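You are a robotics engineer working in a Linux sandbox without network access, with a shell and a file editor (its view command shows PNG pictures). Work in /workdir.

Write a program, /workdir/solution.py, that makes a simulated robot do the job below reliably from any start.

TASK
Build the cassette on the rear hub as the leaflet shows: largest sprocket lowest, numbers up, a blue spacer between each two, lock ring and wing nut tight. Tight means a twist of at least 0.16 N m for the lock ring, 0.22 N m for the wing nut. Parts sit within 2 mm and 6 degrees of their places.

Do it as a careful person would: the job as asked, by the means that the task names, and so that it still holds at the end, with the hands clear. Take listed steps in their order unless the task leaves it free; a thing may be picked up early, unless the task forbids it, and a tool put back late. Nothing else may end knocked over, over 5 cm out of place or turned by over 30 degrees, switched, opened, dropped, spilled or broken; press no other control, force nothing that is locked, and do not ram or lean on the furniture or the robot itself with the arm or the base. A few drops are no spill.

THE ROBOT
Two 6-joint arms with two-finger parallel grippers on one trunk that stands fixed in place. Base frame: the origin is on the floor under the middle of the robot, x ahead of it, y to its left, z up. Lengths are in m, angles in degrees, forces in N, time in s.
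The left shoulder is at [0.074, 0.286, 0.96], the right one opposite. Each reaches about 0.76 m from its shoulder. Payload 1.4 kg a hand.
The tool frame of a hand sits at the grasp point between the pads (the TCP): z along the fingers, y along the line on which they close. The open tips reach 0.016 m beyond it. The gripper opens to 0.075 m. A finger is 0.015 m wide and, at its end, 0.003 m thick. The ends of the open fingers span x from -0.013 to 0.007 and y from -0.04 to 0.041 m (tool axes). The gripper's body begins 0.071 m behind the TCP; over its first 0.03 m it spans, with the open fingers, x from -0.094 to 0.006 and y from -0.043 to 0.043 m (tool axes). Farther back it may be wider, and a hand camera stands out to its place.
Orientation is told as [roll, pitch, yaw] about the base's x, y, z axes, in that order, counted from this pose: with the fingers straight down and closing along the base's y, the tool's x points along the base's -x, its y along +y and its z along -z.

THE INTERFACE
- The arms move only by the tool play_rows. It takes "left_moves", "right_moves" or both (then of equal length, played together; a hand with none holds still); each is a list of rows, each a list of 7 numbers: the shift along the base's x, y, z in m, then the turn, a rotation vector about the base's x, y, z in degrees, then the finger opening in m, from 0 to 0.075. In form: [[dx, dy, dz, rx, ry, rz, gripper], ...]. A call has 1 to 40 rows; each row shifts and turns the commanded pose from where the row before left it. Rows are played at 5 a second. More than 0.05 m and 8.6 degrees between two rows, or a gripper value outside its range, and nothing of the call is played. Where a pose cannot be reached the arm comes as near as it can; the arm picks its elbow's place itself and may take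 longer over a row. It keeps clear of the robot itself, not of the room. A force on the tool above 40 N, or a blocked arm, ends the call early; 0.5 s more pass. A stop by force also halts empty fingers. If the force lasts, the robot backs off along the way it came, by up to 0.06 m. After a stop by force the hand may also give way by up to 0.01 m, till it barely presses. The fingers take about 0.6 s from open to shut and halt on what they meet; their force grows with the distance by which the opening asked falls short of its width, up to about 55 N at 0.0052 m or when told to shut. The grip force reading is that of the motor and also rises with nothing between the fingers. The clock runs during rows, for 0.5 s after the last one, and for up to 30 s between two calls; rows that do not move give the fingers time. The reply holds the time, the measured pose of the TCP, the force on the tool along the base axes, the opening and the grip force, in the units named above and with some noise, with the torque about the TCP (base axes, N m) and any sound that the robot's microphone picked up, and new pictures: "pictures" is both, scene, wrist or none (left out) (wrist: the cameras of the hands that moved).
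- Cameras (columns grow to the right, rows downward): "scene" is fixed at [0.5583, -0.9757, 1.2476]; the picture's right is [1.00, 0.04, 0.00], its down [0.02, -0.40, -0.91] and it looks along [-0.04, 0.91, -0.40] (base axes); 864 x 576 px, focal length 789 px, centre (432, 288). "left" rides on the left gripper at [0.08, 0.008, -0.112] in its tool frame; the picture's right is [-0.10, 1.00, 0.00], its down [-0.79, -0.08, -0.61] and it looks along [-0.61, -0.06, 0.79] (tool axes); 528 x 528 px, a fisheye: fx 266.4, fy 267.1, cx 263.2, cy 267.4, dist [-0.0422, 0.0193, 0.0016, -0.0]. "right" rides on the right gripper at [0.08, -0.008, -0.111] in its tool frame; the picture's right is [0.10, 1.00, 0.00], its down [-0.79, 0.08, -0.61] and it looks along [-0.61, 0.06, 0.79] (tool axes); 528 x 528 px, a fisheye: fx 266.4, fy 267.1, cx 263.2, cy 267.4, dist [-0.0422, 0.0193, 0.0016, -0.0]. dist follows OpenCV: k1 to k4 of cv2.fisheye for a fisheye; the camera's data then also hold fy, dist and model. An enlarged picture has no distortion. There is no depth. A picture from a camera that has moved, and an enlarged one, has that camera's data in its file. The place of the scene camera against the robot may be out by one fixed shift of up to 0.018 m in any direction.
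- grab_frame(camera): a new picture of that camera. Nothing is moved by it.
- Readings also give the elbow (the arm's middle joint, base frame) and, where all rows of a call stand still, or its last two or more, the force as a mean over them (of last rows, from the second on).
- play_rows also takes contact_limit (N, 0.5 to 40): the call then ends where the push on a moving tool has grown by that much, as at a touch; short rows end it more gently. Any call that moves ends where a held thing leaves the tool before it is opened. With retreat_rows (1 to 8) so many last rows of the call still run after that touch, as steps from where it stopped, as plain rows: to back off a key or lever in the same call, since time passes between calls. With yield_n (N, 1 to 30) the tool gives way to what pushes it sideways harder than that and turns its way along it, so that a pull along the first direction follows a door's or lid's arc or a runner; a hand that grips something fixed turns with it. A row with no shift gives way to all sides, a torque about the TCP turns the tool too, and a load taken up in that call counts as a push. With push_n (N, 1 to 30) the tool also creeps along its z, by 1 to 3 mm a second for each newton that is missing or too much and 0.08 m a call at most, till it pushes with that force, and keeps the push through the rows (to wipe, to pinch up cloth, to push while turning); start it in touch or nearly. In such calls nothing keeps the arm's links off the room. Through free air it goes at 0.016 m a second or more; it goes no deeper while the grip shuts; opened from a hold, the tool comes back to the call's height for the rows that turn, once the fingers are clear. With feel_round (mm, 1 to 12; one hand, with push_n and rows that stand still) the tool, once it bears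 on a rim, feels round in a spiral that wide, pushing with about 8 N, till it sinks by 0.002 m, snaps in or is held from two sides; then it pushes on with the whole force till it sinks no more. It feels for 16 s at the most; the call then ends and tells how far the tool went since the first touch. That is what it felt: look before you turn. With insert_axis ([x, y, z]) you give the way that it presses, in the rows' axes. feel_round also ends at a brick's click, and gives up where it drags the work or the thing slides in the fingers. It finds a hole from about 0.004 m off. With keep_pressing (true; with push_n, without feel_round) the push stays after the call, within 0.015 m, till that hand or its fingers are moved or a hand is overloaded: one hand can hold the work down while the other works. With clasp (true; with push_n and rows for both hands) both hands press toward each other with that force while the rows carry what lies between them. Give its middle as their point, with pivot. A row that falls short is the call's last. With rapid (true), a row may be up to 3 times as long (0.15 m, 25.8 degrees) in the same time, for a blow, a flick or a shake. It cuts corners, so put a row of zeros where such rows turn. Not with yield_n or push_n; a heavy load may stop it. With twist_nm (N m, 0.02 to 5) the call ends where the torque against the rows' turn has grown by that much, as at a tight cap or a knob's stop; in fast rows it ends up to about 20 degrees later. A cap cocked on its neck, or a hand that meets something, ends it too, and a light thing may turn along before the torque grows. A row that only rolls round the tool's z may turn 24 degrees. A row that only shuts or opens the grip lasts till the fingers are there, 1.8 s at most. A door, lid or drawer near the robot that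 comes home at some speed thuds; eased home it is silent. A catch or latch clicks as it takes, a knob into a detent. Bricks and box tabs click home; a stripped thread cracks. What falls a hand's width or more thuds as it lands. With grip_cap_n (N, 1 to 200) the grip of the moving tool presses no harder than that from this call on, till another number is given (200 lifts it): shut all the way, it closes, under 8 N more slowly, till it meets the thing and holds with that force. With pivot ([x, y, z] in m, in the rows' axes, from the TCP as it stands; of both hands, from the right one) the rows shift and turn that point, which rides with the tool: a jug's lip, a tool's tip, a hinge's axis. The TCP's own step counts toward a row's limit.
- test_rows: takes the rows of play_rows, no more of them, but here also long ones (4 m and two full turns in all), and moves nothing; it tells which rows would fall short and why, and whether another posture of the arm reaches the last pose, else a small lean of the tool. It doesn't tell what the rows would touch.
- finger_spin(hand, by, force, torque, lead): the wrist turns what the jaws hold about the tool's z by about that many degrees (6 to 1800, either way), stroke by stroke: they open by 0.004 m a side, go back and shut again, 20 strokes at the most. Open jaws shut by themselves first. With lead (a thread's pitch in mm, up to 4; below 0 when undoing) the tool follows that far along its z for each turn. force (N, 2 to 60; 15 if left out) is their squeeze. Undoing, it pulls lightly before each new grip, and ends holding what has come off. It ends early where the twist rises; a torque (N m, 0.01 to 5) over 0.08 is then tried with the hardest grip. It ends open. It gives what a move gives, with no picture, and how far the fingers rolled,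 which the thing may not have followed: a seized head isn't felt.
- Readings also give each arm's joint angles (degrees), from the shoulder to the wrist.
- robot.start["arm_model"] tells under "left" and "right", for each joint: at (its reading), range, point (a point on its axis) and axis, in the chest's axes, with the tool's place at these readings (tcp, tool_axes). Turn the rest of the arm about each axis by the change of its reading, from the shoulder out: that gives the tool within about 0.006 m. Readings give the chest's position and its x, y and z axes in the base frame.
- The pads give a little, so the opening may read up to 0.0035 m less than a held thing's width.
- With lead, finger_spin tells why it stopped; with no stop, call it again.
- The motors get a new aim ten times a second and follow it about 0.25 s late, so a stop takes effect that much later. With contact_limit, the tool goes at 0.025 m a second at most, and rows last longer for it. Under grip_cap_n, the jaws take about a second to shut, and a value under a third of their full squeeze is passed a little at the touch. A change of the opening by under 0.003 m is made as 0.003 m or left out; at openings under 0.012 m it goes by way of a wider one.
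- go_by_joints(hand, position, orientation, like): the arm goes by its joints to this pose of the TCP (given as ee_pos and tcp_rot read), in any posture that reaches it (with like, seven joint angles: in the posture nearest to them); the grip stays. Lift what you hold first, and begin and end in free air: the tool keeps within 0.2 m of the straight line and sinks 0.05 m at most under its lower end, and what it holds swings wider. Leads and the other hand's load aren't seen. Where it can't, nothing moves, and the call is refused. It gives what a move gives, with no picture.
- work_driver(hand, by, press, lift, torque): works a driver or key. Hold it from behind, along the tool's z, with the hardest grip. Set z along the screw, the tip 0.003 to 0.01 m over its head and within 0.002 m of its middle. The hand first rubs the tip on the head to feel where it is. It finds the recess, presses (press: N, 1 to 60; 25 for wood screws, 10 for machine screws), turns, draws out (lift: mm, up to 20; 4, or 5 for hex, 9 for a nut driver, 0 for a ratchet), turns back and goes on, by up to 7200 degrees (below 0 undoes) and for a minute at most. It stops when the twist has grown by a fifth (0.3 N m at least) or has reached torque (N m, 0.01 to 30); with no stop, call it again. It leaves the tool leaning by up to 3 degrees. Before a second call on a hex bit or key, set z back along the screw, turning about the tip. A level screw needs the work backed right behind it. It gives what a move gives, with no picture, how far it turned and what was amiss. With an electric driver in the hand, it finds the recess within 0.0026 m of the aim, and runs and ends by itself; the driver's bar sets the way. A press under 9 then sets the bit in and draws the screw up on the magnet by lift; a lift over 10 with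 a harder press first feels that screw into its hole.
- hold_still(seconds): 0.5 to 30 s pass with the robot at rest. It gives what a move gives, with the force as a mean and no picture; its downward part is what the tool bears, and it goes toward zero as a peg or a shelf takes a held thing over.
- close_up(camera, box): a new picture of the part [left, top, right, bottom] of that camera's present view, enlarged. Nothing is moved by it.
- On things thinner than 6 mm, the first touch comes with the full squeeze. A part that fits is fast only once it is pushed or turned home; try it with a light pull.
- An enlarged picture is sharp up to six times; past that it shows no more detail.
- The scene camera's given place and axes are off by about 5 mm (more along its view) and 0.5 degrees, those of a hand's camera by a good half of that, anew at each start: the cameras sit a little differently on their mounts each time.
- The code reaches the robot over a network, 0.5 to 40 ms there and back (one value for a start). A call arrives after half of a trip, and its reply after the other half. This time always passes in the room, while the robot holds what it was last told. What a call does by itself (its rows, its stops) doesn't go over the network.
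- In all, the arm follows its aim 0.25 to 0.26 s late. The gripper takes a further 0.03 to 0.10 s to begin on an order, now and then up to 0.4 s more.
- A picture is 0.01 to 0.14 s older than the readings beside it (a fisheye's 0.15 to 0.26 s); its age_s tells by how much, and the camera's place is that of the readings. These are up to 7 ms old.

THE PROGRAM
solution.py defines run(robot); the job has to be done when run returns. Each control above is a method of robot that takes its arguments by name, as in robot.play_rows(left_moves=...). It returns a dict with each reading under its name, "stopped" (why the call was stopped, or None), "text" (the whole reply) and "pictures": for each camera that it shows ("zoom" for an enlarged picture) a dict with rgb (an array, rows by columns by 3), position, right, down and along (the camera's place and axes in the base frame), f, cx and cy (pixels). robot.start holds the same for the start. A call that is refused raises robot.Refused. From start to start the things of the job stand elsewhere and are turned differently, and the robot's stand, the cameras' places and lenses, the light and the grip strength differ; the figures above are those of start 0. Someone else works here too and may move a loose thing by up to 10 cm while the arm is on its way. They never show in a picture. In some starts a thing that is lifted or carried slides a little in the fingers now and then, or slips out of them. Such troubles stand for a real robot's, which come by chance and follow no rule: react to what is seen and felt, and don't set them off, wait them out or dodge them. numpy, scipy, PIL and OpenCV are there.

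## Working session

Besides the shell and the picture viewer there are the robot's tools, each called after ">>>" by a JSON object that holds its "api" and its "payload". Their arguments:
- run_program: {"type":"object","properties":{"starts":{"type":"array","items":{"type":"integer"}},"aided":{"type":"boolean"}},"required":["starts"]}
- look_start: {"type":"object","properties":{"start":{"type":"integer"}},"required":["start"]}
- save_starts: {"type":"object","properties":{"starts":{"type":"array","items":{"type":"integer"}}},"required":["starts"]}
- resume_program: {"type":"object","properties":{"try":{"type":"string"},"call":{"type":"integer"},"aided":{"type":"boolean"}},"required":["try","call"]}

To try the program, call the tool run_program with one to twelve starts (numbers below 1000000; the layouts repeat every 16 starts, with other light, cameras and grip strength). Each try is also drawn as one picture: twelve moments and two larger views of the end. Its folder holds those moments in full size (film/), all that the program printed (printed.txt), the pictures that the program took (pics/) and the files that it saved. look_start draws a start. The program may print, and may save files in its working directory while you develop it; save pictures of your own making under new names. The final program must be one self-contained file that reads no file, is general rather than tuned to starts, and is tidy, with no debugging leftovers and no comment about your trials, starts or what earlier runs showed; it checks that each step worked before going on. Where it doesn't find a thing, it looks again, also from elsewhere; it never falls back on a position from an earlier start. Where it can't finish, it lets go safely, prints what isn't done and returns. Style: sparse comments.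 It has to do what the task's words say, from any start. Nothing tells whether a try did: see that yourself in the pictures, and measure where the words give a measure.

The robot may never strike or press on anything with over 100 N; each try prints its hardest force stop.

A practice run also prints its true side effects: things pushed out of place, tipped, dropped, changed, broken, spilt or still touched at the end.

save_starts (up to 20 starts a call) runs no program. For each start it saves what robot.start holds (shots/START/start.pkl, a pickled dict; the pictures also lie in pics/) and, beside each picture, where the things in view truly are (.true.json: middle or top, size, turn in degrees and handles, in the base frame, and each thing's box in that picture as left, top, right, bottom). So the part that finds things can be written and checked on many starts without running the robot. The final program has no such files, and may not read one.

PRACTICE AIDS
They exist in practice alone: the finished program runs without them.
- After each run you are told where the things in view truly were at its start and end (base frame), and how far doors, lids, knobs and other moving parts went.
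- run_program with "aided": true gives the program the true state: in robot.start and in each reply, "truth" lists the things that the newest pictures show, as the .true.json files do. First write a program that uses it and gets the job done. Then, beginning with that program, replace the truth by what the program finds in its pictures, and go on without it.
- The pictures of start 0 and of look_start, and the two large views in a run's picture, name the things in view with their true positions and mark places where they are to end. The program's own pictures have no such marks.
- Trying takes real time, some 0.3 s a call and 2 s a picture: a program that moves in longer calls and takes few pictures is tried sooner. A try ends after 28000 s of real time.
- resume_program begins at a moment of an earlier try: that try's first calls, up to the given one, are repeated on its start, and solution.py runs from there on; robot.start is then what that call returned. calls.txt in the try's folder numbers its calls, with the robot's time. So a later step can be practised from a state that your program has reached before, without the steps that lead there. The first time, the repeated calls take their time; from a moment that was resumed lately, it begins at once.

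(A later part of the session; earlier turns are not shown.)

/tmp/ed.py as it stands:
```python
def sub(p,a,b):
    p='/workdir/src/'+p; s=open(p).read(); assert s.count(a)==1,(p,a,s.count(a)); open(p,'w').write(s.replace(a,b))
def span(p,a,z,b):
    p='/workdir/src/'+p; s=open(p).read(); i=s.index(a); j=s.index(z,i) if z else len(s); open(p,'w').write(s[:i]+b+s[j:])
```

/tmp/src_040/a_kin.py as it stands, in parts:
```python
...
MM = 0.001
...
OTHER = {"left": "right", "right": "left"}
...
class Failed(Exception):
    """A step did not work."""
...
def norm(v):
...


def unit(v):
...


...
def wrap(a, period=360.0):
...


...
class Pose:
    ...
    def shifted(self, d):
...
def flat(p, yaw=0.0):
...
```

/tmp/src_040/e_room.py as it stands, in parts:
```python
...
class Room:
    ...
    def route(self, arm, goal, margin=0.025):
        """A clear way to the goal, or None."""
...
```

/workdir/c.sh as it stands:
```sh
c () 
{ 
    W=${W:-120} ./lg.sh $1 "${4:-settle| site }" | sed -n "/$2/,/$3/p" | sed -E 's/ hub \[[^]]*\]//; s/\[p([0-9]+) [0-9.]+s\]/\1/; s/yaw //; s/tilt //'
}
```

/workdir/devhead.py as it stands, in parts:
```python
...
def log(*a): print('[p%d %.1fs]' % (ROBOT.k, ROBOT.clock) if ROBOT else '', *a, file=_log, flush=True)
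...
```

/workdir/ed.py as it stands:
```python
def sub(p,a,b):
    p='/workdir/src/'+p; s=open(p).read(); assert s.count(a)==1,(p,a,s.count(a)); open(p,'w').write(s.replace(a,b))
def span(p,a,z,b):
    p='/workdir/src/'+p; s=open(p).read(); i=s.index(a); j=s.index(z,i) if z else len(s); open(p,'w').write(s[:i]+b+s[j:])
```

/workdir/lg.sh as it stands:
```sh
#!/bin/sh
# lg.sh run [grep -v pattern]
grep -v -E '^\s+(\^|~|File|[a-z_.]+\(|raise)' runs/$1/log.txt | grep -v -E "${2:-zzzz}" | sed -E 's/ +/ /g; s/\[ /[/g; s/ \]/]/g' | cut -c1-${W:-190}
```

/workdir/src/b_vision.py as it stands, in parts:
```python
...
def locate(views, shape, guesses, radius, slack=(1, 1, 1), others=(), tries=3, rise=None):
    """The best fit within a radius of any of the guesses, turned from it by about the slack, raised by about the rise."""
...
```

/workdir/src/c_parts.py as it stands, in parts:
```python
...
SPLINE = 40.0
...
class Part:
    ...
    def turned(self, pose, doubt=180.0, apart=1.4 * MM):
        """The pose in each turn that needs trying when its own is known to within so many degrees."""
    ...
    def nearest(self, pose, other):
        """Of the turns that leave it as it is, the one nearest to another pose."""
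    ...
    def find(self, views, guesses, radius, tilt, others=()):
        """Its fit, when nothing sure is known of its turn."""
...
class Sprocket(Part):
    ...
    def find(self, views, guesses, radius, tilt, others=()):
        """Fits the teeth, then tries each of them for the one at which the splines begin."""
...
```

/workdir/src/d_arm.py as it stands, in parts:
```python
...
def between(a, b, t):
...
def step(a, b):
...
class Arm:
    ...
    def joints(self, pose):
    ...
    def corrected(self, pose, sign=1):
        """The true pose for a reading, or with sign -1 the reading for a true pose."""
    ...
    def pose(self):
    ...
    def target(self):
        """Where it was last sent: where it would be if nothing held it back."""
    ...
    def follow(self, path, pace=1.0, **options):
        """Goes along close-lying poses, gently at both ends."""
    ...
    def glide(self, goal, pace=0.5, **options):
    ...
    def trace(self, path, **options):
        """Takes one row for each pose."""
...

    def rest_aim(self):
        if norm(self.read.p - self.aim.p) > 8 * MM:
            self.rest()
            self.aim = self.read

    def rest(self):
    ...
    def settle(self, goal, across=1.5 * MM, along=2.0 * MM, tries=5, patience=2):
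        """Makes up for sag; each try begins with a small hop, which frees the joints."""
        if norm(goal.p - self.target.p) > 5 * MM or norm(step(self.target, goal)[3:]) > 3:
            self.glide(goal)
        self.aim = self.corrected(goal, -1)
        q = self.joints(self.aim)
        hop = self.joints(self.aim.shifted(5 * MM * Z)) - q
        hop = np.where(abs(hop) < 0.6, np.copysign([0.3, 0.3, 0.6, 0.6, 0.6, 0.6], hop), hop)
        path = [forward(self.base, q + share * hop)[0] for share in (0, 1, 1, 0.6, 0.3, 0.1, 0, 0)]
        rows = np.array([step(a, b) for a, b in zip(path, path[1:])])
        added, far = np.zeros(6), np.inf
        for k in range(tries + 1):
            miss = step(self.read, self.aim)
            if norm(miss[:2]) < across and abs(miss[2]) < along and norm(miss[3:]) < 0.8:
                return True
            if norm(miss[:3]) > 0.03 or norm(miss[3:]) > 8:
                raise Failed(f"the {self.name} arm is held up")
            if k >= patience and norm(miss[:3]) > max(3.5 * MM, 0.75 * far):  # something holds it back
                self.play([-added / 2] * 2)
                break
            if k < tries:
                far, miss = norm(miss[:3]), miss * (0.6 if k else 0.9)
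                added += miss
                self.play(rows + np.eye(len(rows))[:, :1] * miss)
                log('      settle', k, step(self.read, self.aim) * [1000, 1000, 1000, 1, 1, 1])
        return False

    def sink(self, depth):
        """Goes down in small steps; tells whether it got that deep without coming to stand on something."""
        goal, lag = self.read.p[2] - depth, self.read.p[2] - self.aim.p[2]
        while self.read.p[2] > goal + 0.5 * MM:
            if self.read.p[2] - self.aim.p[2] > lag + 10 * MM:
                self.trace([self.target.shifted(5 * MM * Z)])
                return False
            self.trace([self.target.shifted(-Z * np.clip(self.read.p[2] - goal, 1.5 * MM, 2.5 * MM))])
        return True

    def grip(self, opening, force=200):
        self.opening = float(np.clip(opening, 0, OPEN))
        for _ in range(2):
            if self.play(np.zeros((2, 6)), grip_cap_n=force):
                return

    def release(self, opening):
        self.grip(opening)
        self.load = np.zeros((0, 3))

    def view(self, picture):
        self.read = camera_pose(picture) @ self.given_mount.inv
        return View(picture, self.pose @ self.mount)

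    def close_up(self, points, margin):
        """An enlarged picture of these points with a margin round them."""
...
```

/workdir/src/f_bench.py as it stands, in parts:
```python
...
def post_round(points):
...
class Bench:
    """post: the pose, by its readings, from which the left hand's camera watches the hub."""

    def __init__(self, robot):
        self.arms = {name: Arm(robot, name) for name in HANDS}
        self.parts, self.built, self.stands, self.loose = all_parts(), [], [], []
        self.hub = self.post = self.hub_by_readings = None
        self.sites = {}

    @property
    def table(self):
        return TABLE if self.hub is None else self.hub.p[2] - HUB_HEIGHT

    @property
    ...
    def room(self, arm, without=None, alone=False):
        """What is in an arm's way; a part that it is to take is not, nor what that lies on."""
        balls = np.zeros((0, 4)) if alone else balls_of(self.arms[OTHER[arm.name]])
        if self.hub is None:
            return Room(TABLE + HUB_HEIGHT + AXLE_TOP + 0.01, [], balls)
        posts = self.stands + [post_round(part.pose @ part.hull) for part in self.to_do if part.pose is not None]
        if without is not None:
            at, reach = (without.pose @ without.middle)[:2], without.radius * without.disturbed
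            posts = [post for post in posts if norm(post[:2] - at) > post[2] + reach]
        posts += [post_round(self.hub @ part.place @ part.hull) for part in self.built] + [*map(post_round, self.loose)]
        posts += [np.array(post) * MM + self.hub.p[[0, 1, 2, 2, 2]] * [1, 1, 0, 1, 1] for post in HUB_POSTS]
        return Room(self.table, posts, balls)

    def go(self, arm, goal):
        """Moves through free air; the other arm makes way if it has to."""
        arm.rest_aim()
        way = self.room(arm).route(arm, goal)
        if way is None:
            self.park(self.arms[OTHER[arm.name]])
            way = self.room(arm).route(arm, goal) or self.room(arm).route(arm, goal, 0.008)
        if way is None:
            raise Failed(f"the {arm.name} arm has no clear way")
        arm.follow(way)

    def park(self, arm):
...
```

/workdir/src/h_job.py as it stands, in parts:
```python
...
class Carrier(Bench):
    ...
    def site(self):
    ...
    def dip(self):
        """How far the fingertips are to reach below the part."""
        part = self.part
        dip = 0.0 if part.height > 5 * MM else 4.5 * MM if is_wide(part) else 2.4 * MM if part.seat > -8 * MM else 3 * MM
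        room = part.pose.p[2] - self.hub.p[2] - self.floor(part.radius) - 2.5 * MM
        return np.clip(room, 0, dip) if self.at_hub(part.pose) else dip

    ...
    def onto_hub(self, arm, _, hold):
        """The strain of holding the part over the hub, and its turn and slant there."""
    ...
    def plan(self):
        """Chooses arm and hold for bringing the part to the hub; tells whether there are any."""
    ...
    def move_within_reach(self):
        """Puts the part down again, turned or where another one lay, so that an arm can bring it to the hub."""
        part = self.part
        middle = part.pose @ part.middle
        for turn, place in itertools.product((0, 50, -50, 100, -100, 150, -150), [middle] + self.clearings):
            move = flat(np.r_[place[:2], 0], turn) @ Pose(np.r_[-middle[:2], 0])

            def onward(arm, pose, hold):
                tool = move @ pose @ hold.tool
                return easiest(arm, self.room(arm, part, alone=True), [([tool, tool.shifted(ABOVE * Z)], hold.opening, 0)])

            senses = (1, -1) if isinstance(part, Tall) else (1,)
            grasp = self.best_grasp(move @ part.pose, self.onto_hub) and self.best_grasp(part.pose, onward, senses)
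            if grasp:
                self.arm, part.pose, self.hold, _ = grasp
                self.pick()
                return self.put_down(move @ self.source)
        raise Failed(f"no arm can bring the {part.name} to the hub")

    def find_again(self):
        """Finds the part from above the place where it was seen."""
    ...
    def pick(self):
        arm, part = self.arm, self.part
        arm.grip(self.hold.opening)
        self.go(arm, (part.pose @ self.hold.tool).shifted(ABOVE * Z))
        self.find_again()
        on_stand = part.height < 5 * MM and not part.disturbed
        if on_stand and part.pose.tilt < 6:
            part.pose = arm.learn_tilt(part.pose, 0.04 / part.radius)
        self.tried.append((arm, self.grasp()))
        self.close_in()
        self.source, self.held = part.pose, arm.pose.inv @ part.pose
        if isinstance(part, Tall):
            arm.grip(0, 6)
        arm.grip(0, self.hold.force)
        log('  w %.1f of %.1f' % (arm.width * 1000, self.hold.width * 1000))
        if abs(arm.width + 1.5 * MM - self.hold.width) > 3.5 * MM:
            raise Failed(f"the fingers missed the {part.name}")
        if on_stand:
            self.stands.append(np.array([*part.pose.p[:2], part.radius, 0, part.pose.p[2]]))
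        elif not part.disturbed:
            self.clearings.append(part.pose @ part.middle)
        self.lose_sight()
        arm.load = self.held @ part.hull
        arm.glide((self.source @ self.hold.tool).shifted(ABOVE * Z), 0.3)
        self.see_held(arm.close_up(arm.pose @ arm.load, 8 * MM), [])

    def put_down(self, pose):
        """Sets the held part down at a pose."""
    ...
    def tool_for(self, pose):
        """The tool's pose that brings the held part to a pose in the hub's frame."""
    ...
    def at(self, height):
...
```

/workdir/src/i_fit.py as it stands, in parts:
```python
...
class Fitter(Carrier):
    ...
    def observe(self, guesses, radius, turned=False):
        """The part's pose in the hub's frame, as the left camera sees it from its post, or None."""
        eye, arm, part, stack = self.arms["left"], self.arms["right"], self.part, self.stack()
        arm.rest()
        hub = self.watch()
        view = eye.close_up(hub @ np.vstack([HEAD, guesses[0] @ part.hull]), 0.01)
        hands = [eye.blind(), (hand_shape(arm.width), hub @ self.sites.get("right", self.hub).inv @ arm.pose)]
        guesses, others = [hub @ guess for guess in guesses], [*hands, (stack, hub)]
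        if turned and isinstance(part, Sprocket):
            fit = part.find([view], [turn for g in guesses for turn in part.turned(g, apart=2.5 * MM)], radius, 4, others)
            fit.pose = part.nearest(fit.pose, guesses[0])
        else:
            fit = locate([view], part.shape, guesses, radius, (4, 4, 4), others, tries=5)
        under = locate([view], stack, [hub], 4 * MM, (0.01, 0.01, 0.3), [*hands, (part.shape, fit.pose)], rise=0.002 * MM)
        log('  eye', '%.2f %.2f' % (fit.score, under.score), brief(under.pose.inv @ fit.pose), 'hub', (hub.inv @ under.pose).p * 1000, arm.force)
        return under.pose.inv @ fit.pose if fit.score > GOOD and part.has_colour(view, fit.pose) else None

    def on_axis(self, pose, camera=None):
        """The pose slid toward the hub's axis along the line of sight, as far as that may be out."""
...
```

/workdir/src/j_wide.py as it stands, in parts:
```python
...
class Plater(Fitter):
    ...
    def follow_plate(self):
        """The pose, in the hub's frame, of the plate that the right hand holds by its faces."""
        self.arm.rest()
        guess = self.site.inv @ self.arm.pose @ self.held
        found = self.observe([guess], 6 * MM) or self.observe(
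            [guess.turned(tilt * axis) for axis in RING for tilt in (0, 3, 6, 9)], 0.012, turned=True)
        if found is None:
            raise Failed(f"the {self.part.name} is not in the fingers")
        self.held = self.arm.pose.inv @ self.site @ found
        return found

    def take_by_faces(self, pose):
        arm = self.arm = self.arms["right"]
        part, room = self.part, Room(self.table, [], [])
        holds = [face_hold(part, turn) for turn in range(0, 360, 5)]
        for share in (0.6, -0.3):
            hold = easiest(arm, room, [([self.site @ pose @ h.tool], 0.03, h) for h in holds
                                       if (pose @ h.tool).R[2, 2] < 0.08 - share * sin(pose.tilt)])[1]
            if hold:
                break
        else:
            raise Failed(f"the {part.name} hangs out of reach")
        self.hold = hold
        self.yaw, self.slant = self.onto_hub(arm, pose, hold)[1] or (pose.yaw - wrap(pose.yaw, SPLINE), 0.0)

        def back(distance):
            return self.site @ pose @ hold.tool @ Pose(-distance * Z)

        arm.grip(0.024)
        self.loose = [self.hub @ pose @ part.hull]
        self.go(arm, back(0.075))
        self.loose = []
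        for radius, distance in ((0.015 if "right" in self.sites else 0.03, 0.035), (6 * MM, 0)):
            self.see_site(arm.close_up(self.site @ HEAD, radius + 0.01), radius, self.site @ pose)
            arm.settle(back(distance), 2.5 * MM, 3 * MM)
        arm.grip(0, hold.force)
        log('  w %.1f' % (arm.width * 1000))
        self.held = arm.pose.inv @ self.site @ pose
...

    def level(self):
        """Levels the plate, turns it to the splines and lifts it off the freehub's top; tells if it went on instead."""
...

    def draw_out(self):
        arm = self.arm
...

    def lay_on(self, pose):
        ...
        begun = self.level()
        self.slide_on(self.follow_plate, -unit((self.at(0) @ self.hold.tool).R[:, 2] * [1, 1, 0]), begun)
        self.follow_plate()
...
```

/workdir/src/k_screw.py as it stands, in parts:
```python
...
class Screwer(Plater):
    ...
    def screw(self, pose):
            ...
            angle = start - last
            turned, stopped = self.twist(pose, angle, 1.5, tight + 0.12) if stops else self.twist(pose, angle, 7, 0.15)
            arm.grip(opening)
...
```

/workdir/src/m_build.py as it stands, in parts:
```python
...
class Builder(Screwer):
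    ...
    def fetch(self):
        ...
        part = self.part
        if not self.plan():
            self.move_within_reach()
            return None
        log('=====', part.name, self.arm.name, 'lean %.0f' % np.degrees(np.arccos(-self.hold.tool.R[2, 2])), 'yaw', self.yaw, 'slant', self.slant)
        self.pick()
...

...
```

```bash
cd /workdir && for s in 338 344 345; do echo == $s; grep -E "twist|STROKES" runs/045_start$s/log.txt | sed -E 's/ +/ /g; s/\[p[0-9]+ //; s/the call ended.*N m[^[]*/STOP /' | awk '/STROKES/{print; next} !/None/{print}' | cut -c1-220; done
```

```text
== 338
1489.6s] STROKES left 10 190.0
1657.8s] twist 113 of 190 stopped in row 18 (left hand): the torque grew by the amount asked; the commanded pose is now the measured one [-0.1 0.5 -0.3] [-0.08 -0.02 -0.12] w 38.2
1674.6s] twist 14 of 100 stopped in row 13 (left hand): the torque grew by the amount asked; the commanded pose is now the measured one [-1. 0.4 0.5] [ 0.05 0. -0.03] w 39.6
1686.3s] twist 2 of 100 stopped in row 4 (left hand): the torque grew by the amount asked; the commanded pose is now the measured one [ 0.2 0. -0.1] [ 0.01 -0.01 0. ] w 38.2
1854.9s] STROKES left 10 190.0
1874.8s] STROKES left 10 190.0
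2194.7s] twist 32 of 181 stopped in row 6 (left hand): the torque grew by the amount asked; the commanded pose is now the measured one [-1.5 0.6 0.8] [-0.06 -0.12 -0.11] w 17.0
2215.8s] twist 8 of 74 stopped in row 9 (left hand): the torque grew by the amount asked; the commanded pose is now the measured one [0.4 0.6 0.1] [-0.23 0.02 -0.05] w 48.0
2230.9s] twist 3 of 86 stopped in row 5 (left hand): the torque grew by the amount asked; the commanded pose is now the measured one [1.9 0.7 0.6] [-0.09 0.02 -0.05] w 48.0
== 344
1722.8s] STROKES left 10 190.0
1903.8s] twist 109 of 190 stopped in row 17 (left hand): the torque grew by the amount asked; the commanded pose is now the measured one [-2. 1.2 -0.2] [ 0.04 -0.1 -0.18] w 38.4
1919.3s] twist 8 of 100 stopped in row 9 (left hand): the torque grew by the amount asked; the commanded pose is now the measured one [ 0.4 -0.6 0.8] [-0.03 -0.07 -0.08] w 39.9
1925.7s] twist 0 of 100 stopped in row 3 (left hand): the torque grew by the amount asked; the commanded pose is now the measured one [ 0.6 -0.2 0.2] [ 0.02 -0.03 0.02] w 39.1
2105.9s] STROKES left 10 190.0
2454.4s] twist 98 of 183 stopped in row 16 (left hand): the torque grew by the amount asked; the commanded pose is now the measured one [-4.3 1.7 -2. ] [-0.16 0.05 -0.15] w 17.1
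2471.0s] twist 20 of 86 stopped in row 16 (left hand): the torque grew by the amount asked; the commanded pose is now the measured one [-0.6 0.7 -0.2] [-0.23 -0.01 0.03] w 16.7
2492.0s] twist 23 of 84 stopped in row 18 (left hand): the torque grew by the amount asked; the commanded pose is now the measured one [ 1.7 -0.5 1.3] [-0.21 -0.1 0.06] w 16.7
== 345
1638.2s] STROKES left 10 170.0
1840.0s] twist 86 of 170 stopped in row 14 (left hand): the torque grew by the amount asked; the commanded pose is now the measured one [-0.5 0.2 0.3] [-0.16 0.05 -0.16] w 40.0
1858.9s] twist 26 of 80 stopped in row 21 (left hand): the torque grew by the amount asked; the commanded pose is now the measured one [-0.8 0.1 -0.5] [-0.03 -0.02 -0.1 ] w 38.2
1872.4s] twist 0 of 80 stopped in row 3 (left hand): the torque grew by the amount asked; the commanded pose is now the measured one [-2.8 0.8 0.5] [ 0.07 0.03 -0.02] w 39.6
2080.7s] STROKES left 15 140.0
2483.7s] twist 69 of 92 stopped in row 12 (left hand): the torque grew by the amount asked; the commanded pose is now the measured one [ 3.8 -1.6 2.5] [ 0.06 0.08 -0.1 ] w 16.9
2500.6s] twist 8 of 112 stopped in row 8 (left hand): the torque grew by the amount asked; the commanded pose is now the measured one [-4.9 4.1 0.5] [-0.16 -0.09 -0.07] w 47.9
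2523.1s] twist 26 of 37 stopped in row 20 (left hand): the torque grew by the amount asked; the commanded pose is now the measured one [ 4.3 -0.8 2.1] [-0.01 -0.04 0.02] w 16.9
```

```bash
cd /workdir && ls runs/045_start338 | head -30; grep -n "held up" runs/045_start3{38,44}/log.txt; . ./c.sh; grep -B12 "held up" runs/045_start338/log.txt | sed -E 's/ +/ /g' | cut -c1-150; grep -B12 "held up" runs/045_start344/log.txt | sed -E 's/ +/ /g' | cut -c1-150; head -c 600 runs/045_start338/calls.txt
```

```text
calls.txt
ck_1034_p14.pkl
ck_1084_p15.pkl
ck_1126_p16.pkl
ck_1262_p17.pkl
ck_1309_p18.pkl
ck_1351_p19.pkl
ck_1550_p20.pkl
ck_175_p1.pkl
ck_310_p2.pkl
ck_358_p3.pkl
ck_452_p4.pkl
ck_507_p5.pkl
ck_591_p6.pkl
ck_637_p7.pkl
ck_727_p8.pkl
ck_74_p0.pkl
ck_773_p9.pkl
ck_871_p10.pkl
ck_916_p11.pkl
ck_956_p12.pkl
ck_997_p13.pkl
film
film.png
log.txt
pics
printed.txt
rec.pkl
solution.py
runs/045_start338/log.txt:680:[p317 1866.0s] TROUBLE the left arm is held up
runs/045_start344/log.txt:724:[p398 2047.3s] TROUBLE the right arm is held up
[p313 1839.8s] at [-2.1 1.11 29.05] yaw 170.7 tilt [ 1.1 -0.04] [-0.9 0.1 3.5]
[p313 1839.8s] MISS 0
[p314 1848.7s] held 0.87 [0.05 0.48 0.03] yaw -0.0 tilt [0.82 0.06] w 48.0 corner [0.27 3.19 7.86]
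[p314 1848.7s] site 0.62 [-0.5 -0.12 0.4 ] yaw 0.1 tilt [-0.15 0.05]
[p314 1848.7s] at [-0.06 -0.02 25.25] yaw 170.1 tilt [-0.35 0.03] [-0.8 -0.2 2.3]
[p315 1854.9s] eye 0.83 0.58 [ 0.48 0.91 24.27] yaw 170.2 tilt [0.1 0.29] hub [-0.28 -0.16 -0. ] [ 0.2 -0.4 -1.9]
[p315 1854.9s] SEAT wing nut [-0.07 0.04 5.98] yaw 170.2 tilt [0.1 0.29]
[p315 1854.9s] STROKES left 10 190.0
[p316 1862.1s] site 0.60 [ 0.26 -3.11 0.83] yaw -0.5 tilt [ 0.1 -0.34]
[p316 1862.1s] thread 0.72 [ 0.06 0.14 24.94] yaw 170.0 tilt [-1.43 0.3 ]
[p317 1866.0s] site 0.59 [-0.37 0.33 0.22] yaw 0.1 tilt [-0.25 -0.24]
[p317 1866.0s] thread 0.76 [ 0.07 0.13 24.9 ] yaw 170.0 tilt [-1.04 0.37]
[p317 1866.0s] TROUBLE the left arm is held up
[p394 2016.0s] site 0.46 [ 0.64 -0.74 0.25] yaw 0.0 tilt [-0.18 0.28]
[p394 2016.0s] at [-1.09 1.34 28.72] yaw 120.1 tilt [-0.12 -0.41] [0.7 0.3 3.5]
[p394 2016.0s] MISS 0
[p394 2021.5s] settle 0 [-0.01 -0. -0.42 -0.2 0.14 0.15]
[p395 2027.1s] held 0.83 [ 0.13 -0.25 -0.28] yaw 0.0 tilt [-1.8 -2.01] w 20.9 corner [-4.1 4.97 -3.33]
[p395 2027.1s] site 0.45 [ 0.87 -0.61 0.35] yaw 0.0 tilt [-0.28 0.11]
[p395 2027.1s] at [ 0.28 -0.43 21.76] yaw 119.9 tilt [ 2.85 -0.39] [2.1 0.7 1. ]
[p396 2034.5s] eye 0.87 0.49 [-0.01 -0.53 17.83] yaw 120.1 tilt [-0.45 0.46] hub [-0.22 -0.21 0. ] [ 0.6 -0.3 1.3]
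[p396 2034.5s] SEAT washer [ 0.26 -0.23 0.54] yaw 120.1 tilt [-0.45 0.46]
[p396 2034.5s] CK 1642 p19
[p396 2034.5s] ===== wing nut right lean 76 yaw 230 slant 0
[p398 2046.5s] close 0.72 [0.18 0.59 0.08] yaw 0.7 tilt [0.39 0.02]
[p398 2047.3s] TROUBLE the right arm is held up
1 1.9 s play_rows
2 3.0 s play_rows
3 3.8 s play_rows
4 3.8 s close_up
5 5.0 s play_rows
6 5.7 s play_rows
7 5.8 s close_up
8 6.7 s close_up
9 7.5 s close_up
10 8.4 s close_up
11 9.3 s close_up
12 10.0 s close_up
13 10.5 s close_up
14 11.1 s close_up
15 11.6 s close_up
16 14.0 s play_rows
17 14.8 s play_rows
18 15.5 s play_rows
19 15.5 s close_up
20 16.2 s close_up
21 16.9 s close_up
22 17.5 s close_up
23 18.2 s close_up
24 18.4 s close_up
25 22.0 s play_rows
26 22.8 s play_rows
27 23.5 s play_rows
28 23.6 s close_up
29 24.1 s close_up
30 24.6 s close_up
31 25.1 s close_up
32 25.7 s close_up
3
```

```bash
cd /workdir && cp -r src old/src_045b && cat > /tmp/f.py <<'EOF'
exec(open('/workdir/ed.py').read())

# --- arm: resync when rows fell short
sub('d_arm.py', '''    def rest_aim(self):
        if norm(self.read.p - self.aim.p) > 8 * MM:
            self.rest()
            self.aim = self.read
''', '''    def strayed(self, distance, angle):
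        miss = step(self.read, self.aim)
        return norm(miss[:3]) > distance or norm(miss[3:]) > angle

    def rest_aim(self):
        """Rows that fall short, or a push, leave the arm elsewhere than it was sent."""
        if self.strayed(8 * MM, 4):
            self.rest()
            self.aim = self.read
''')
sub('d_arm.py', '''            self.glide(goal)
        self.aim = self.corrected(goal, -1)
        q = self.joints(self.aim)
''', '''            self.glide(goal)
        if self.strayed(0.03, 8):
            log('STRAYED', step(self.read, self.aim) * [1000, 1000, 1000, 1, 1, 1], self.text[:300])
            self.rest_aim()
            self.glide(goal)
        self.aim = self.corrected(goal, -1)
        q = self.joints(self.aim)
''')
sub('d_arm.py', '''            if norm(miss[:3]) > 0.03 or norm(miss[3:]) > 8:
                raise''', '''            if self.strayed(0.03, 8):
                raise''')
sub('d_arm.py', '''            self.trace([self.target.shifted(-Z * np.clip(self.read.p[2] - goal, 1.5 * MM, 2.5 * MM))])
        return True
''', '''            self.trace([self.target.shifted(-Z * np.clip(self.read.p[2] - goal, 1.2 * MM, 2.5 * MM))])
        self.trace([self.target.shifted(1.5 * MM * Z)])  # or it creeps on
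        return True
''')
sub('f_bench.py', '''        arm.rest_aim()
        way = self.room(arm).route(arm, goal)
        if way is None:
            self.park(self.arms[OTHER[arm.name]])
            way = self.room(arm).route(arm, goal) or self.room(arm).route(arm, goal, 0.008)
        if way is None:
            raise Failed(f"the {arm.name} arm has no clear way")
        arm.follow(way)
''', '''        for _ in range(2):
            arm.rest_aim()
            way = self.room(arm).route(arm, goal)
            if way is None:
                self.park(self.arms[OTHER[arm.name]])
                way = self.room(arm).route(arm, goal) or self.room(arm).route(arm, goal, 0.008)
            if way is None:
                raise Failed(f"the {arm.name} arm has no clear way")
            arm.follow(way)
            if not arm.strayed(0.02, 5):
                return
            log('STRAYED go', step(arm.read, arm.aim) * [1000, 1000, 1000, 1, 1, 1], arm.text[:300])
''')
# --- room: posts may be taken as slimmer
sub('f_bench.py', '''        self.sites = {}

    @property
    def table''', '''        self.sites, self.give = {}, 0.0

    @property
    def table''')
sub('f_bench.py', '''        posts += [post_round(self.hub @ part.place''', '''        posts = [post - [0, 0, min(self.give, 0.7 * post[2]), 0, 0] for post in posts]
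        posts += [post_round(self.hub @ part.place''')
sub('f_bench.py', '''    """post: the pose, by its readings, from which the left hand's camera watches the hub."""
''', '''    """post: the pose, by its readings, from which the left hand's camera watches the hub.

    give: how much slimmer than their parts the stands are taken to be.
    """
''')
EOF
python3 - < /tmp/f.py; grep -n "STOPPED" runs/045_start3{38,44}/log.txt | grep -v torque | head; python3 - <<'EOF'
import re
for s,t in ((338,1866),(344,2047)):
    L=[l for l in open(f'/workdir/runs/045_start{s}/calls.txt') if abs(float(l.split()[1])-t)<14]
    print(''.join(L))
EOF
```

```text
runs/045_start344/log.txt:461:[p252 1304.5s]    STOPPED play_rows stopped in row 10 (right hand): the held thing left the tool; the commanded pose is now the measured one
runs/045_start344/log.txt:528:[p334 1527.3s]    STOPPED play_rows stopped in row 2 (right hand): the held thing left the tool; the commanded pose is now the measured one
runs/045_start344/log.txt:745:[p405 2101.5s]    STOPPED play_rows stopped in row 15 (right hand): the held thing left the tool; the commanded pose is now the measured one
1395 1852.8 s play_rows
1396 1854.1 s play_rows
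1397 1854.9 s play_rows
1398 1854.9 s close_up
1399 1856.6 s play_rows
1400 1861.4 s play_rows
1401 1862.1 s play_rows
1402 1862.2 s close_up
1403 1864.6 s play_rows
1404 1865.3 s play_rows
1405 1866.0 s play_rows
1406 1866.1 s close_up
1407 1867.9 s play_rows
1408 1869.5 s play_rows
1409 1874.1 s play_rows
1410 1874.8 s play_rows
1411 1874.8 s close_up
1412 1875.0 s close_up
1413 1876.8 s play_rows

1640 2033.8 s play_rows
1641 2034.5 s play_rows
1642 2034.6 s close_up
1643 2036.3 s play_rows
1644 2037.0 s play_rows
1645 2044.0 s play_rows
1646 2044.7 s play_rows
1647 2044.7 s close_up
1648 2045.8 s play_rows
1649 2046.5 s play_rows
1650 2046.5 s close_up
1651 2047.3 s play_rows
1652 2048.0 s play_rows
1653 2049.0 s play_rows
1654 2050.5 s play_rows
1655 2051.4 s play_rows
1656 2052.6 s play_rows
1657 2053.3 s play_rows
1658 2053.3 s close_up
1659 2054.6 s play_rows
1660 2055.3 s play_rows
1661 2055.3 s close_up
1662 2056.2 s play_rows
1663 2058.1 s play_rows
1664 2060.0 s play_rows
1665 2060.7 s play_rows
1666 2060.8 s close_up
```

```bash
cd /workdir && cat > /tmp/f.py <<'EOF'
exec(open('/workdir/ed.py').read())

sub('h_job.py', '''2.4 * MM if part.seat > -8 * MM else 3 * MM''', '''1.8 * MM if -8 * MM < part.seat < 0 else 3 * MM''')
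sub('h_job.py', '''        """Puts the part down again, turned or where another one lay, so that an arm can bring it to the hub."""''',
 '''        """Puts the part down again, turned or where another one lay, so that an arm can bring it to the hub, if it can."""''')
sub('h_job.py', '''                return self.put_down(move @ self.source)
        raise Failed(f"no arm can bring the {part.name} to the hub")
''', '''                self.put_down(move @ self.source)
                return True
        return False
''')
sub('m_build.py', '''        if not self.plan():
            self.move_within_reach()
            return None
''', '''        for self.give in (0, 6 * MM, 14 * MM):
            if self.plan():
                break
            if self.move_within_reach():
                return None
        else:
            raise Failed(f"no arm can bring the {part.name} to the hub")
''')
sub('h_job.py', '''        self.source, self.held = part.pose, arm.pose.inv @ part.pose
        if isinstance(part, Tall):
            arm.grip(0, 6)
        arm.grip(0, self.hold.force)
''', '''        if isinstance(part, Tall):
            arm.grip(0, 6)
        arm.grip(0, self.hold.force)
        self.source, self.held = part.pose, arm.pose.inv @ part.pose
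''')

sub('i_fit.py', '''        if turned and isinstance(part, Sprocket):
            fit = part.find([view], [turn for g in guesses for turn in part.turned(g, apart=2.5 * MM)], radius, 4, others)
            fit.pose = part.nearest(fit.pose, guesses[0])
        else:
            fit = locate([view], part.shape, guesses, radius, (4, 4, 4), others, tries=5)
''', '''        toothed = isinstance(part, Sprocket)
        fit = None if turned and toothed else locate([view], part.shape, guesses, radius, (4, 4, 4), others, tries=5)
        if toothed and (turned or fit.score < 0.8):
            starts = [turn for guess in (guesses if turned else [fit.pose]) for turn in part.turned(guess, apart=2.5 * MM)]
            other = part.find([view], starts, radius, 4, others)
            other.pose = part.nearest(other.pose, guesses[0])
            fit = other if turned or other.score > fit.score + 0.06 else fit
''')

sub('j_wide.py', '''        self.held = self.arm.pose.inv @ self.site @ found
        return found
''', '''        self.held, turn = self.arm.pose.inv @ self.site @ found, (guess.inv @ found).yaw
        if abs(turn) > 5:
            self.hold.tool = flat(0 * Z, -turn) @ self.hold.tool
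            self.choose_yaw(found)
        return found

    def is_engaged(self, pose):
        return pose.p[2] < -2.3 * MM and pose.tilt < 14 and norm(self.on_axis(pose).p[:2]) < 1.5 * MM

    def choose_yaw(self, pose):
        """Chooses the turn in which the plate is to go on."""
        easy = None if self.is_engaged(pose) else self.onto_hub(self.arm, pose, self.hold)[1]
        self.yaw = easy[0] if easy else pose.yaw - wrap(pose.yaw, SPLINE) * bool(self.part.period)
''')
sub('j_wide.py', '''        self.hold = hold
        self.yaw, self.slant = self.onto_hub(arm, pose, hold)[1] or (pose.yaw - wrap(pose.yaw, SPLINE), 0.0)
''', '''        self.hold, self.slant = hold, 0.0
        self.choose_yaw(pose)
''')
span('j_wide.py', '    def level(self):', '    def draw_out', '''    def outward(self):
        """From the plate toward the hand that holds it by its faces."""
        return -unit((self.at(0) @ self.hold.tool).R[:, 2] * [1, 1, 0])

    def level(self):
        """Levels the plate, turns it to the splines and lifts it off the freehub's top; tells if it went on instead."""
        arm, found = self.arm, self.follow_plate()
        for left in range(int(max(found.tilt / 14, abs((self.at(0).inv @ found).yaw) / 25)) + 1, -1, -1):
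            if self.is_engaged(found):
                self.choose_yaw(found)
                arm.glide(self.tool_for(self.at(found.p[2])), 0.3)
                return True
            sent, clear = self.site.inv @ arm.target @ self.held, self.at(0.012).shifted(3 * MM * self.outward())
            if left:
                arm.follow([self.tool_for(between(sent, clear, t / left)) for t in (0.5, 1)], 0.6)
                found = self.follow_plate()
        arm.settle(self.tool_for(clear), 4 * MM, 3 * MM, patience=4)
        if self.follow_plate().p[2] < 2 * MM:
            raise Failed(f"the {self.part.name} is caught on the freehub")
        return False

''')
sub('j_wide.py', '''-unit((self.at(0) @ self.hold.tool).R[:, 2] * [1, 1, 0]), begun)''', '''self.outward(), begun)''')
sub('k_screw.py', 'tight + 0.12', 'tight + 0.14')
EOF
python3 - < /tmp/f.py; . ./c.sh; grep -n "=====\|TROUBLE\|NOT ON\|STOPPED\|TRUTH\|SOUND" runs/045_start344/log.txt | grep -v torque | sed -E 's/ +/ /g' | cut -c1-130 | sed -n 14,70p
```

```text
408:[p231 1184.7s] ===== 14-tooth sprocket left lean 16 yaw 0.0 slant 0
429:[p239 1228.9s] ===== spacer left lean 24 yaw 120 slant 0
449:[p247 1275.0s] ===== 12-tooth sprocket right lean 48 yaw 160.0 slant 0
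461:[p252 1304.5s] STOPPED play_rows stopped in row 10 (right hand): the held thing left the tool; the commanded pose is now the m
462:[p252 1304.5s] TROUBLE stopped in row 10 (right hand): the held thing left the tool; the commanded pose is now the measured on
468:[p257 1308.1s] NOT ON HUB
469:[p309 1371.2s] ===== 12-tooth sprocket right lean 48 yaw 160.0 slant 0
481:[p314 1406.8s] TROUBLE something keeps the fingers from the 12-tooth sprocket
483:[p315 1414.2s] ===== 12-tooth sprocket right lean 44 yaw 120.0 slant 0
495:[p320 1446.4s] TROUBLE something keeps the fingers from the 12-tooth sprocket
497:[p321 1450.2s] ===== 12-tooth sprocket right lean 44 yaw 200.0 slant 0
509:[p326 1482.4s] TROUBLE something keeps the fingers from the 12-tooth sprocket
511:[p327 1486.3s] ===== 12-tooth sprocket right lean 44 yaw 200.0 slant 0
528:[p334 1527.3s] STOPPED play_rows stopped in row 2 (right hand): the held thing left the tool; the commanded pose is now the me
529:[p334 1527.3s] TROUBLE stopped in row 2 (right hand): the held thing left the tool; the commanded pose is now the measured one
535:[p338 1544.6s] ===== 12-tooth sprocket left lean 16 yaw 200.0 slant 0
554:[p346 1590.9s] ===== 12-tooth sprocket left lean 16 yaw 200.0 slant 0
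588:[p357 1660.2s] ===== lock ring left lean 16 yaw 130 slant 0
673:[p379 1927.9s] ===== sleeve left lean 24 yaw 130 slant 0
697:[p387 1982.2s] ===== washer left lean 16 yaw 120 slant 0
722:[p396 2034.5s] ===== wing nut right lean 76 yaw 230 slant 0
724:[p398 2047.3s] TROUBLE the right arm is held up
725:[p398 2050.5s] ===== wing nut right lean 88 yaw 240 slant 0
745:[p405 2101.5s] STOPPED play_rows stopped in row 15 (right hand): the held thing left the tool; the commanded pose is now the m
746:[p405 2101.5s] TROUBLE stopped in row 15 (right hand): the held thing left the tool; the commanded pose is now the measured on
```

```bash
cd /workdir && sed -n '449,468p;511,536p;736,750p' runs/045_start344/log.txt | grep -v "settle" | sed -E 's/ +/ /g; s/\[ /[/g; s/ \]/]/g' | cut -c1-150; grep -l "left the tool" runs/*/log.txt | while read f; do echo $f $(grep -c "STOPPED.*left the tool" $f); done
```

```text
[p247 1275.0s] ===== 12-tooth sprocket right lean 48 yaw 160.0 slant 0
[p249 1283.6s] close 0.77 [-0.36 0.59 0.04] yaw 0.1 tilt [0.07 -0.01]
[p250 1289.1s] close 0.77 [-0.66 -1.53 -0.08] yaw -0.3 tilt [-0.01 -0.04]
[p251 1295.6s] close 0.76 [-0.08 -0.09 0.21] yaw -0.0 tilt [-0.02 0.03]
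[p251 1297.9s] sank True [-0.66 -0.82 -0.96 -0.15 0.19 -0.08]
[p251 1299.6s] w 51.3 of 52.8
[p252 1301.8s] held 0.90 [0.8 0.08 0.22] yaw 0.1 tilt [0.05 0.05] w 51.3 corner [-1.5 -0.53 -3.62]
[p252 1304.5s] STOPPED play_rows stopped in row 10 (right hand): the held thing left the tool; the commanded pose is now the measured one
[p252 1304.5s] TROUBLE stopped in row 10 (right hand): the held thing left the tool; the commanded pose is now the measured one
[p253 1307.2s] FOOT 0.71 [1.6 -0.38 -0.] yaw 0.4 tilt [0.02 0.01]
[p254 1308.1s] eye 0.24 0.63 [-6.21 -3.38 -6.03] yaw 117.1 tilt [-5.91 -6.08] hub [1.11 -0.17 0.] [0.2 0.1 -2.]
[p255 1308.1s] eye 0.30 0.65 [-5.51 -5.59 -1.45] yaw 142.5 tilt [3.62 -6.93] hub [1.06 -0.2 0.] [0.2 0.1 -2.]
[p256 1308.1s] eye 0.27 0.61 [-3.94 -4.96 -6.6] yaw 140.9 tilt [4.8 1.5] hub [1.09 -0.19 0.] [0.2 0.1 -2.]
[p257 1308.1s] eye 0.35 0.63 [-5.26 -2.19 -6.16] yaw 178.5 tilt [-0.15 0.82] hub [1.07 -0.29 -0.] [0.2 0.1 -2.]
[p257 1308.1s] NOT ON HUB
[p327 1486.3s] ===== 12-tooth sprocket right lean 44 yaw 200.0 slant 0
[p329 1493.7s] close 0.89 [0.45 0.14 -0.22] yaw 0.0 tilt [0.02 0.01]
[p330 1501.0s] close 0.88 [0.25 -1.95 0.77] yaw -0.3 tilt [-0.03 -0.08]
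[p331 1503.7s] close 0.86 [0.33 -0.47 0.12] yaw -0.0 tilt [0. -0.01]
[p331 1506.7s] sank True [0.14 2.34 0.01 -0.01 -0.37 0.33]
[p331 1508.4s] w 51.3 of 52.8
[p332 1511.3s] held 0.92 [0.44 0.48 -0.58] yaw -0.2 tilt [3.66 1.72] w 51.3 corner [0.39 1.6 -2.58]
[p333 1521.1s] held 0.86 [0.15 -0.45 -0.1] yaw 0.1 tilt [-0.04 -0.02] w 51.3 corner [0.24 2.05 -2.48]
[p333 1521.1s] site 0.66 [-0.12 -0.98 0.] yaw -0.0 tilt [-0.09 -0.12]
[p333 1521.1s] at [4.2 3.97 55.58] yaw -160.3 tilt [0.29 1.02] [-1.6 -2.6 -0.2]
[p334 1524.8s] held 0.87 [-0.07 0.3 0.1] yaw -0.0 tilt [0.01 0.01] w 51.3 corner [0.31 1.75 -2.58]
[p334 1524.8s] site 0.54 [0.42 -0.12 0.18] yaw 0.0 tilt [-0.09 0.01]
[p334 1524.8s] at [3.34 4.08 21.86] yaw -160.3 tilt [0.25 1.] [0.1 0.3 1.8]
[p334 1527.3s] STOPPED play_rows stopped in row 2 (right hand): the held thing left the tool; the commanded pose is now the measured one
[p334 1527.3s] TROUBLE stopped in row 2 (right hand): the held thing left the tool; the commanded pose is now the measured one
[p335 1542.9s] FOOT 0.71 [3.08 -0.58 -0.] yaw 0.2 tilt [0.01 0.]
[p336 1544.6s] eye 0.32 0.52 [2.76 -2.69 -6.49] yaw -109.7 tilt [-9.6 11.05] hub [2.68 -0.18 0.] [0.6 -0.3 1.3]
[p337 1544.6s] eye 0.29 0.47 [-4.78 -1.29 -5.21] yaw -151.0 tilt [2.39 -3.42] hub [2.69 -0.19 0.] [0.6 -0.3 1.3]
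[p338 1544.6s] eye 0.87 0.63 [1.65 -2. -0.03] yaw -166.4 tilt [4.72 4.83] hub [2.64 -0.25 0.] [0.6 -0.3 1.3]
[p338 1544.6s] SEAT 12-tooth sprocket [1.87 -1.75 2.59] yaw -166.4 tilt [4.72 4.83]
[p338 1544.6s] ===== 12-tooth sprocket left lean 16 yaw 200.0 slant 0
[p340 1557.2s] close 0.78 [0.15 0.04 -0.01] yaw -0.0 tilt [-0.15 -0.02]
[p404 2083.2s] held 0.82 [0.05 0.03 -0.05] yaw -0.1 tilt [-0.09 -0.16] w 46.7 corner [-2.05 -6.67 11.25]
[p404 2083.2s] site 0.54 [0.01 -0.26 0.09] yaw -0.0 tilt [-0.08 -0.06]
[p404 2083.2s] at [4.01 -0.49 35.15] yaw -119.7 tilt [-0.29 -0.77] [-0.2 -2.4 0.1]
[p405 2094.4s] held 0.76 [-0.05 -0.27 0.12] yaw 0.3 tilt [0.06 -0.11] w 46.4 corner [-2.01 -6.38 11.14]
[p405 2094.4s] site 0.46 [2.01 1.18 -0.89] yaw -0.1 tilt [-0.22 -0.1]
[p405 2094.4s] at [-3.21 -0.79 28.97] yaw -119.5 tilt [1.02 1.42] [-1.1 0.1 2.]
[p405 2094.4s] MISS 0
[p405 2101.5s] STOPPED play_rows stopped in row 15 (right hand): the held thing left the tool; the commanded pose is now the measured one
[p405 2101.5s] TROUBLE stopped in row 15 (right hand): the held thing left the tool; the commanded pose is now the measured one
[p406 2104.3s] FOOT 0.85 [1.24 -0.04 -0.] yaw 0.7 tilt [-0.03 -0.01]
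[p407 2105.9s] eye 0.75 0.47 [0.88 1.45 23.75] yaw -72.3 tilt [0.01 1.16] hub [0.9 -0.56 -0.] [0.9 -0.7 -2.]
[p407 2105.9s] SEAT wing nut [-0.23 0.2 5.89] yaw -72.3 tilt [0.01 1.16]
[p407 2105.9s] STROKES left 10 190.0
runs/020_start2/log.txt 1
runs/027_start2/log.txt 1
runs/030_start7/log.txt 1
runs/032_start7/log.txt 1
runs/037_start6/log.txt 1
runs/037_start7/log.txt 1
runs/038_start7/log.txt 1
runs/039_start103/log.txt 3
runs/040_start209/log.txt 1
runs/040_start213/log.txt 2
runs/040_start214/log.txt 1
runs/040_start216/log.txt 1
runs/040_start217/log.txt 1
runs/041_start217/log.txt 1
runs/044_start320/log.txt 1
runs/045_start344/log.txt 3
```

```bash
cd /workdir && for f in runs/039_start103 runs/040_start2{09,13,14,16,17} runs/044_start320; do echo == $f; awk '/=====/{name=$0} /STOPPED.*left the tool/{print name; print "   prev:", prev; print "   ", $0} !/settle/{prev=$0}' $f/log.txt | sed -E 's/ +/ /g; s/\[ /[/g; s/ \]/]/g; s/the held thing.*//' | cut -c1-150; done
```

```text
== runs/039_start103
[p77 306.6s] ===== sleeve left lean 20 yaw 130 slant 0
 prev: [p80 324.9s] held 0.70 [0.79 -1.58 0.66] yaw -0.0 tilt [-0.06 -0.64] w 15.3 corner [-3.21 5.41 10.82]
 [p80 327.4s] STOPPED play_rows stopped in row 6 (left hand): 
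[p100 429.9s] ===== wing nut right lean 52 yaw 230 slant 0
 prev: [p126 849.3s] thread 0.48 [0.13 -0.04 18.87] yaw 172.4 tilt [-0.5 -0.14]
 [p126 860.9s] STOPPED play_rows stopped in row 3 (left hand): 
[p100 429.9s] ===== wing nut right lean 52 yaw 230 slant 0
 prev: [p127 865.0s] thread 0.46 [0.14 -0.08 18.88] yaw 164.7 tilt [-0.39 -0.07]
 [p127 876.2s] STOPPED play_rows stopped in row 2 (left hand): 
== runs/040_start209
[p129 256.2s] ===== spoke guard left lean 36 yaw 70 slant 0
 prev: [p132 274.7s] TRUTH spoke guard [534. 124. 774.] 51.0
 [p132 274.7s] STOPPED play_rows stopped in row 9 (left hand): 
== runs/040_start213
[p88 256.9s] ===== spacer left lean 20 yaw 120 slant 0
 prev: [p90 271.4s] close 0.80 [-0.38 0.66 0.07] yaw 0.0 tilt [-1.3 -0.91]
 [p90 281.4s] STOPPED play_rows stopped in row 4 (left hand): 
[p192 1035.8s] ===== 16-tooth sprocket left lean 44 yaw 0.0 slant 0
 prev: [p194 1051.0s] TRUTH spacer [273. -24. 764.] -88.0
 [p194 1051.0s] STOPPED play_rows stopped in row 5 (left hand): 
== runs/040_start214
[p134 659.0s] ===== 21-tooth sprocket right lean 44 yaw 240.0 slant 18
 prev: [p136 689.2s] TRUTH twenty-one tooth sprocket [649. 5. 762.] -91.0
 [p136 689.2s] STOPPED play_rows stopped in row 5 (right hand): 
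== runs/040_start216
[p251 1598.1s] ===== wing nut right lean 76 yaw 250 slant 0
 prev: [p261 1624.0s] close 0.80 [0.02 1.3 0.13] yaw -0.1 tilt [-0.12 -0.36]
 [p261 1629.0s] STOPPED play_rows stopped in row 5 (right hand): 
== runs/040_start217
[p72 154.6s] ===== 32-tooth sprocket left lean 28 yaw 320.0 slant 0
 prev: [p74 162.9s] close 0.92 [-0.36 -0.24 -0.22] yaw 0.0 tilt [-0.02 0.03]
 [p74 169.5s] STOPPED play_rows stopped in row 4 (left hand): 
== runs/044_start320
[p62 67.0s] ===== spoke guard left lean 44 yaw 50 slant 0
 prev: [p66 93.0s] w 48.8 of 50.9
 [p66 95.1s] STOPPED play_rows stopped in row 5 (left hand): 
```

```bash
cd /workdir && ls runs/045_start344/film runs/045_start344/pics | head -30; ls runs/045_start344/pics | wc -l
```

```text
runs/045_start344/film:
00_0s.png
01_70s.png
02_116s.png
03_230s.png
04_447s.png
05_618s.png
06_846s.png
07_1049s.png
08_1431s.png
09_1959s.png
10_2172s.png
11_2502s.png

runs/045_start344/pics:
000_left.json
000_left.png
000_right.json
000_right.png
000_scene.json
000_scene.png
004_zoom.json
004_zoom.png
008_zoom.json
008_zoom.png
009_zoom.json
009_zoom.png
010_zoom.json
010_zoom.png
011_zoom.json
852
```

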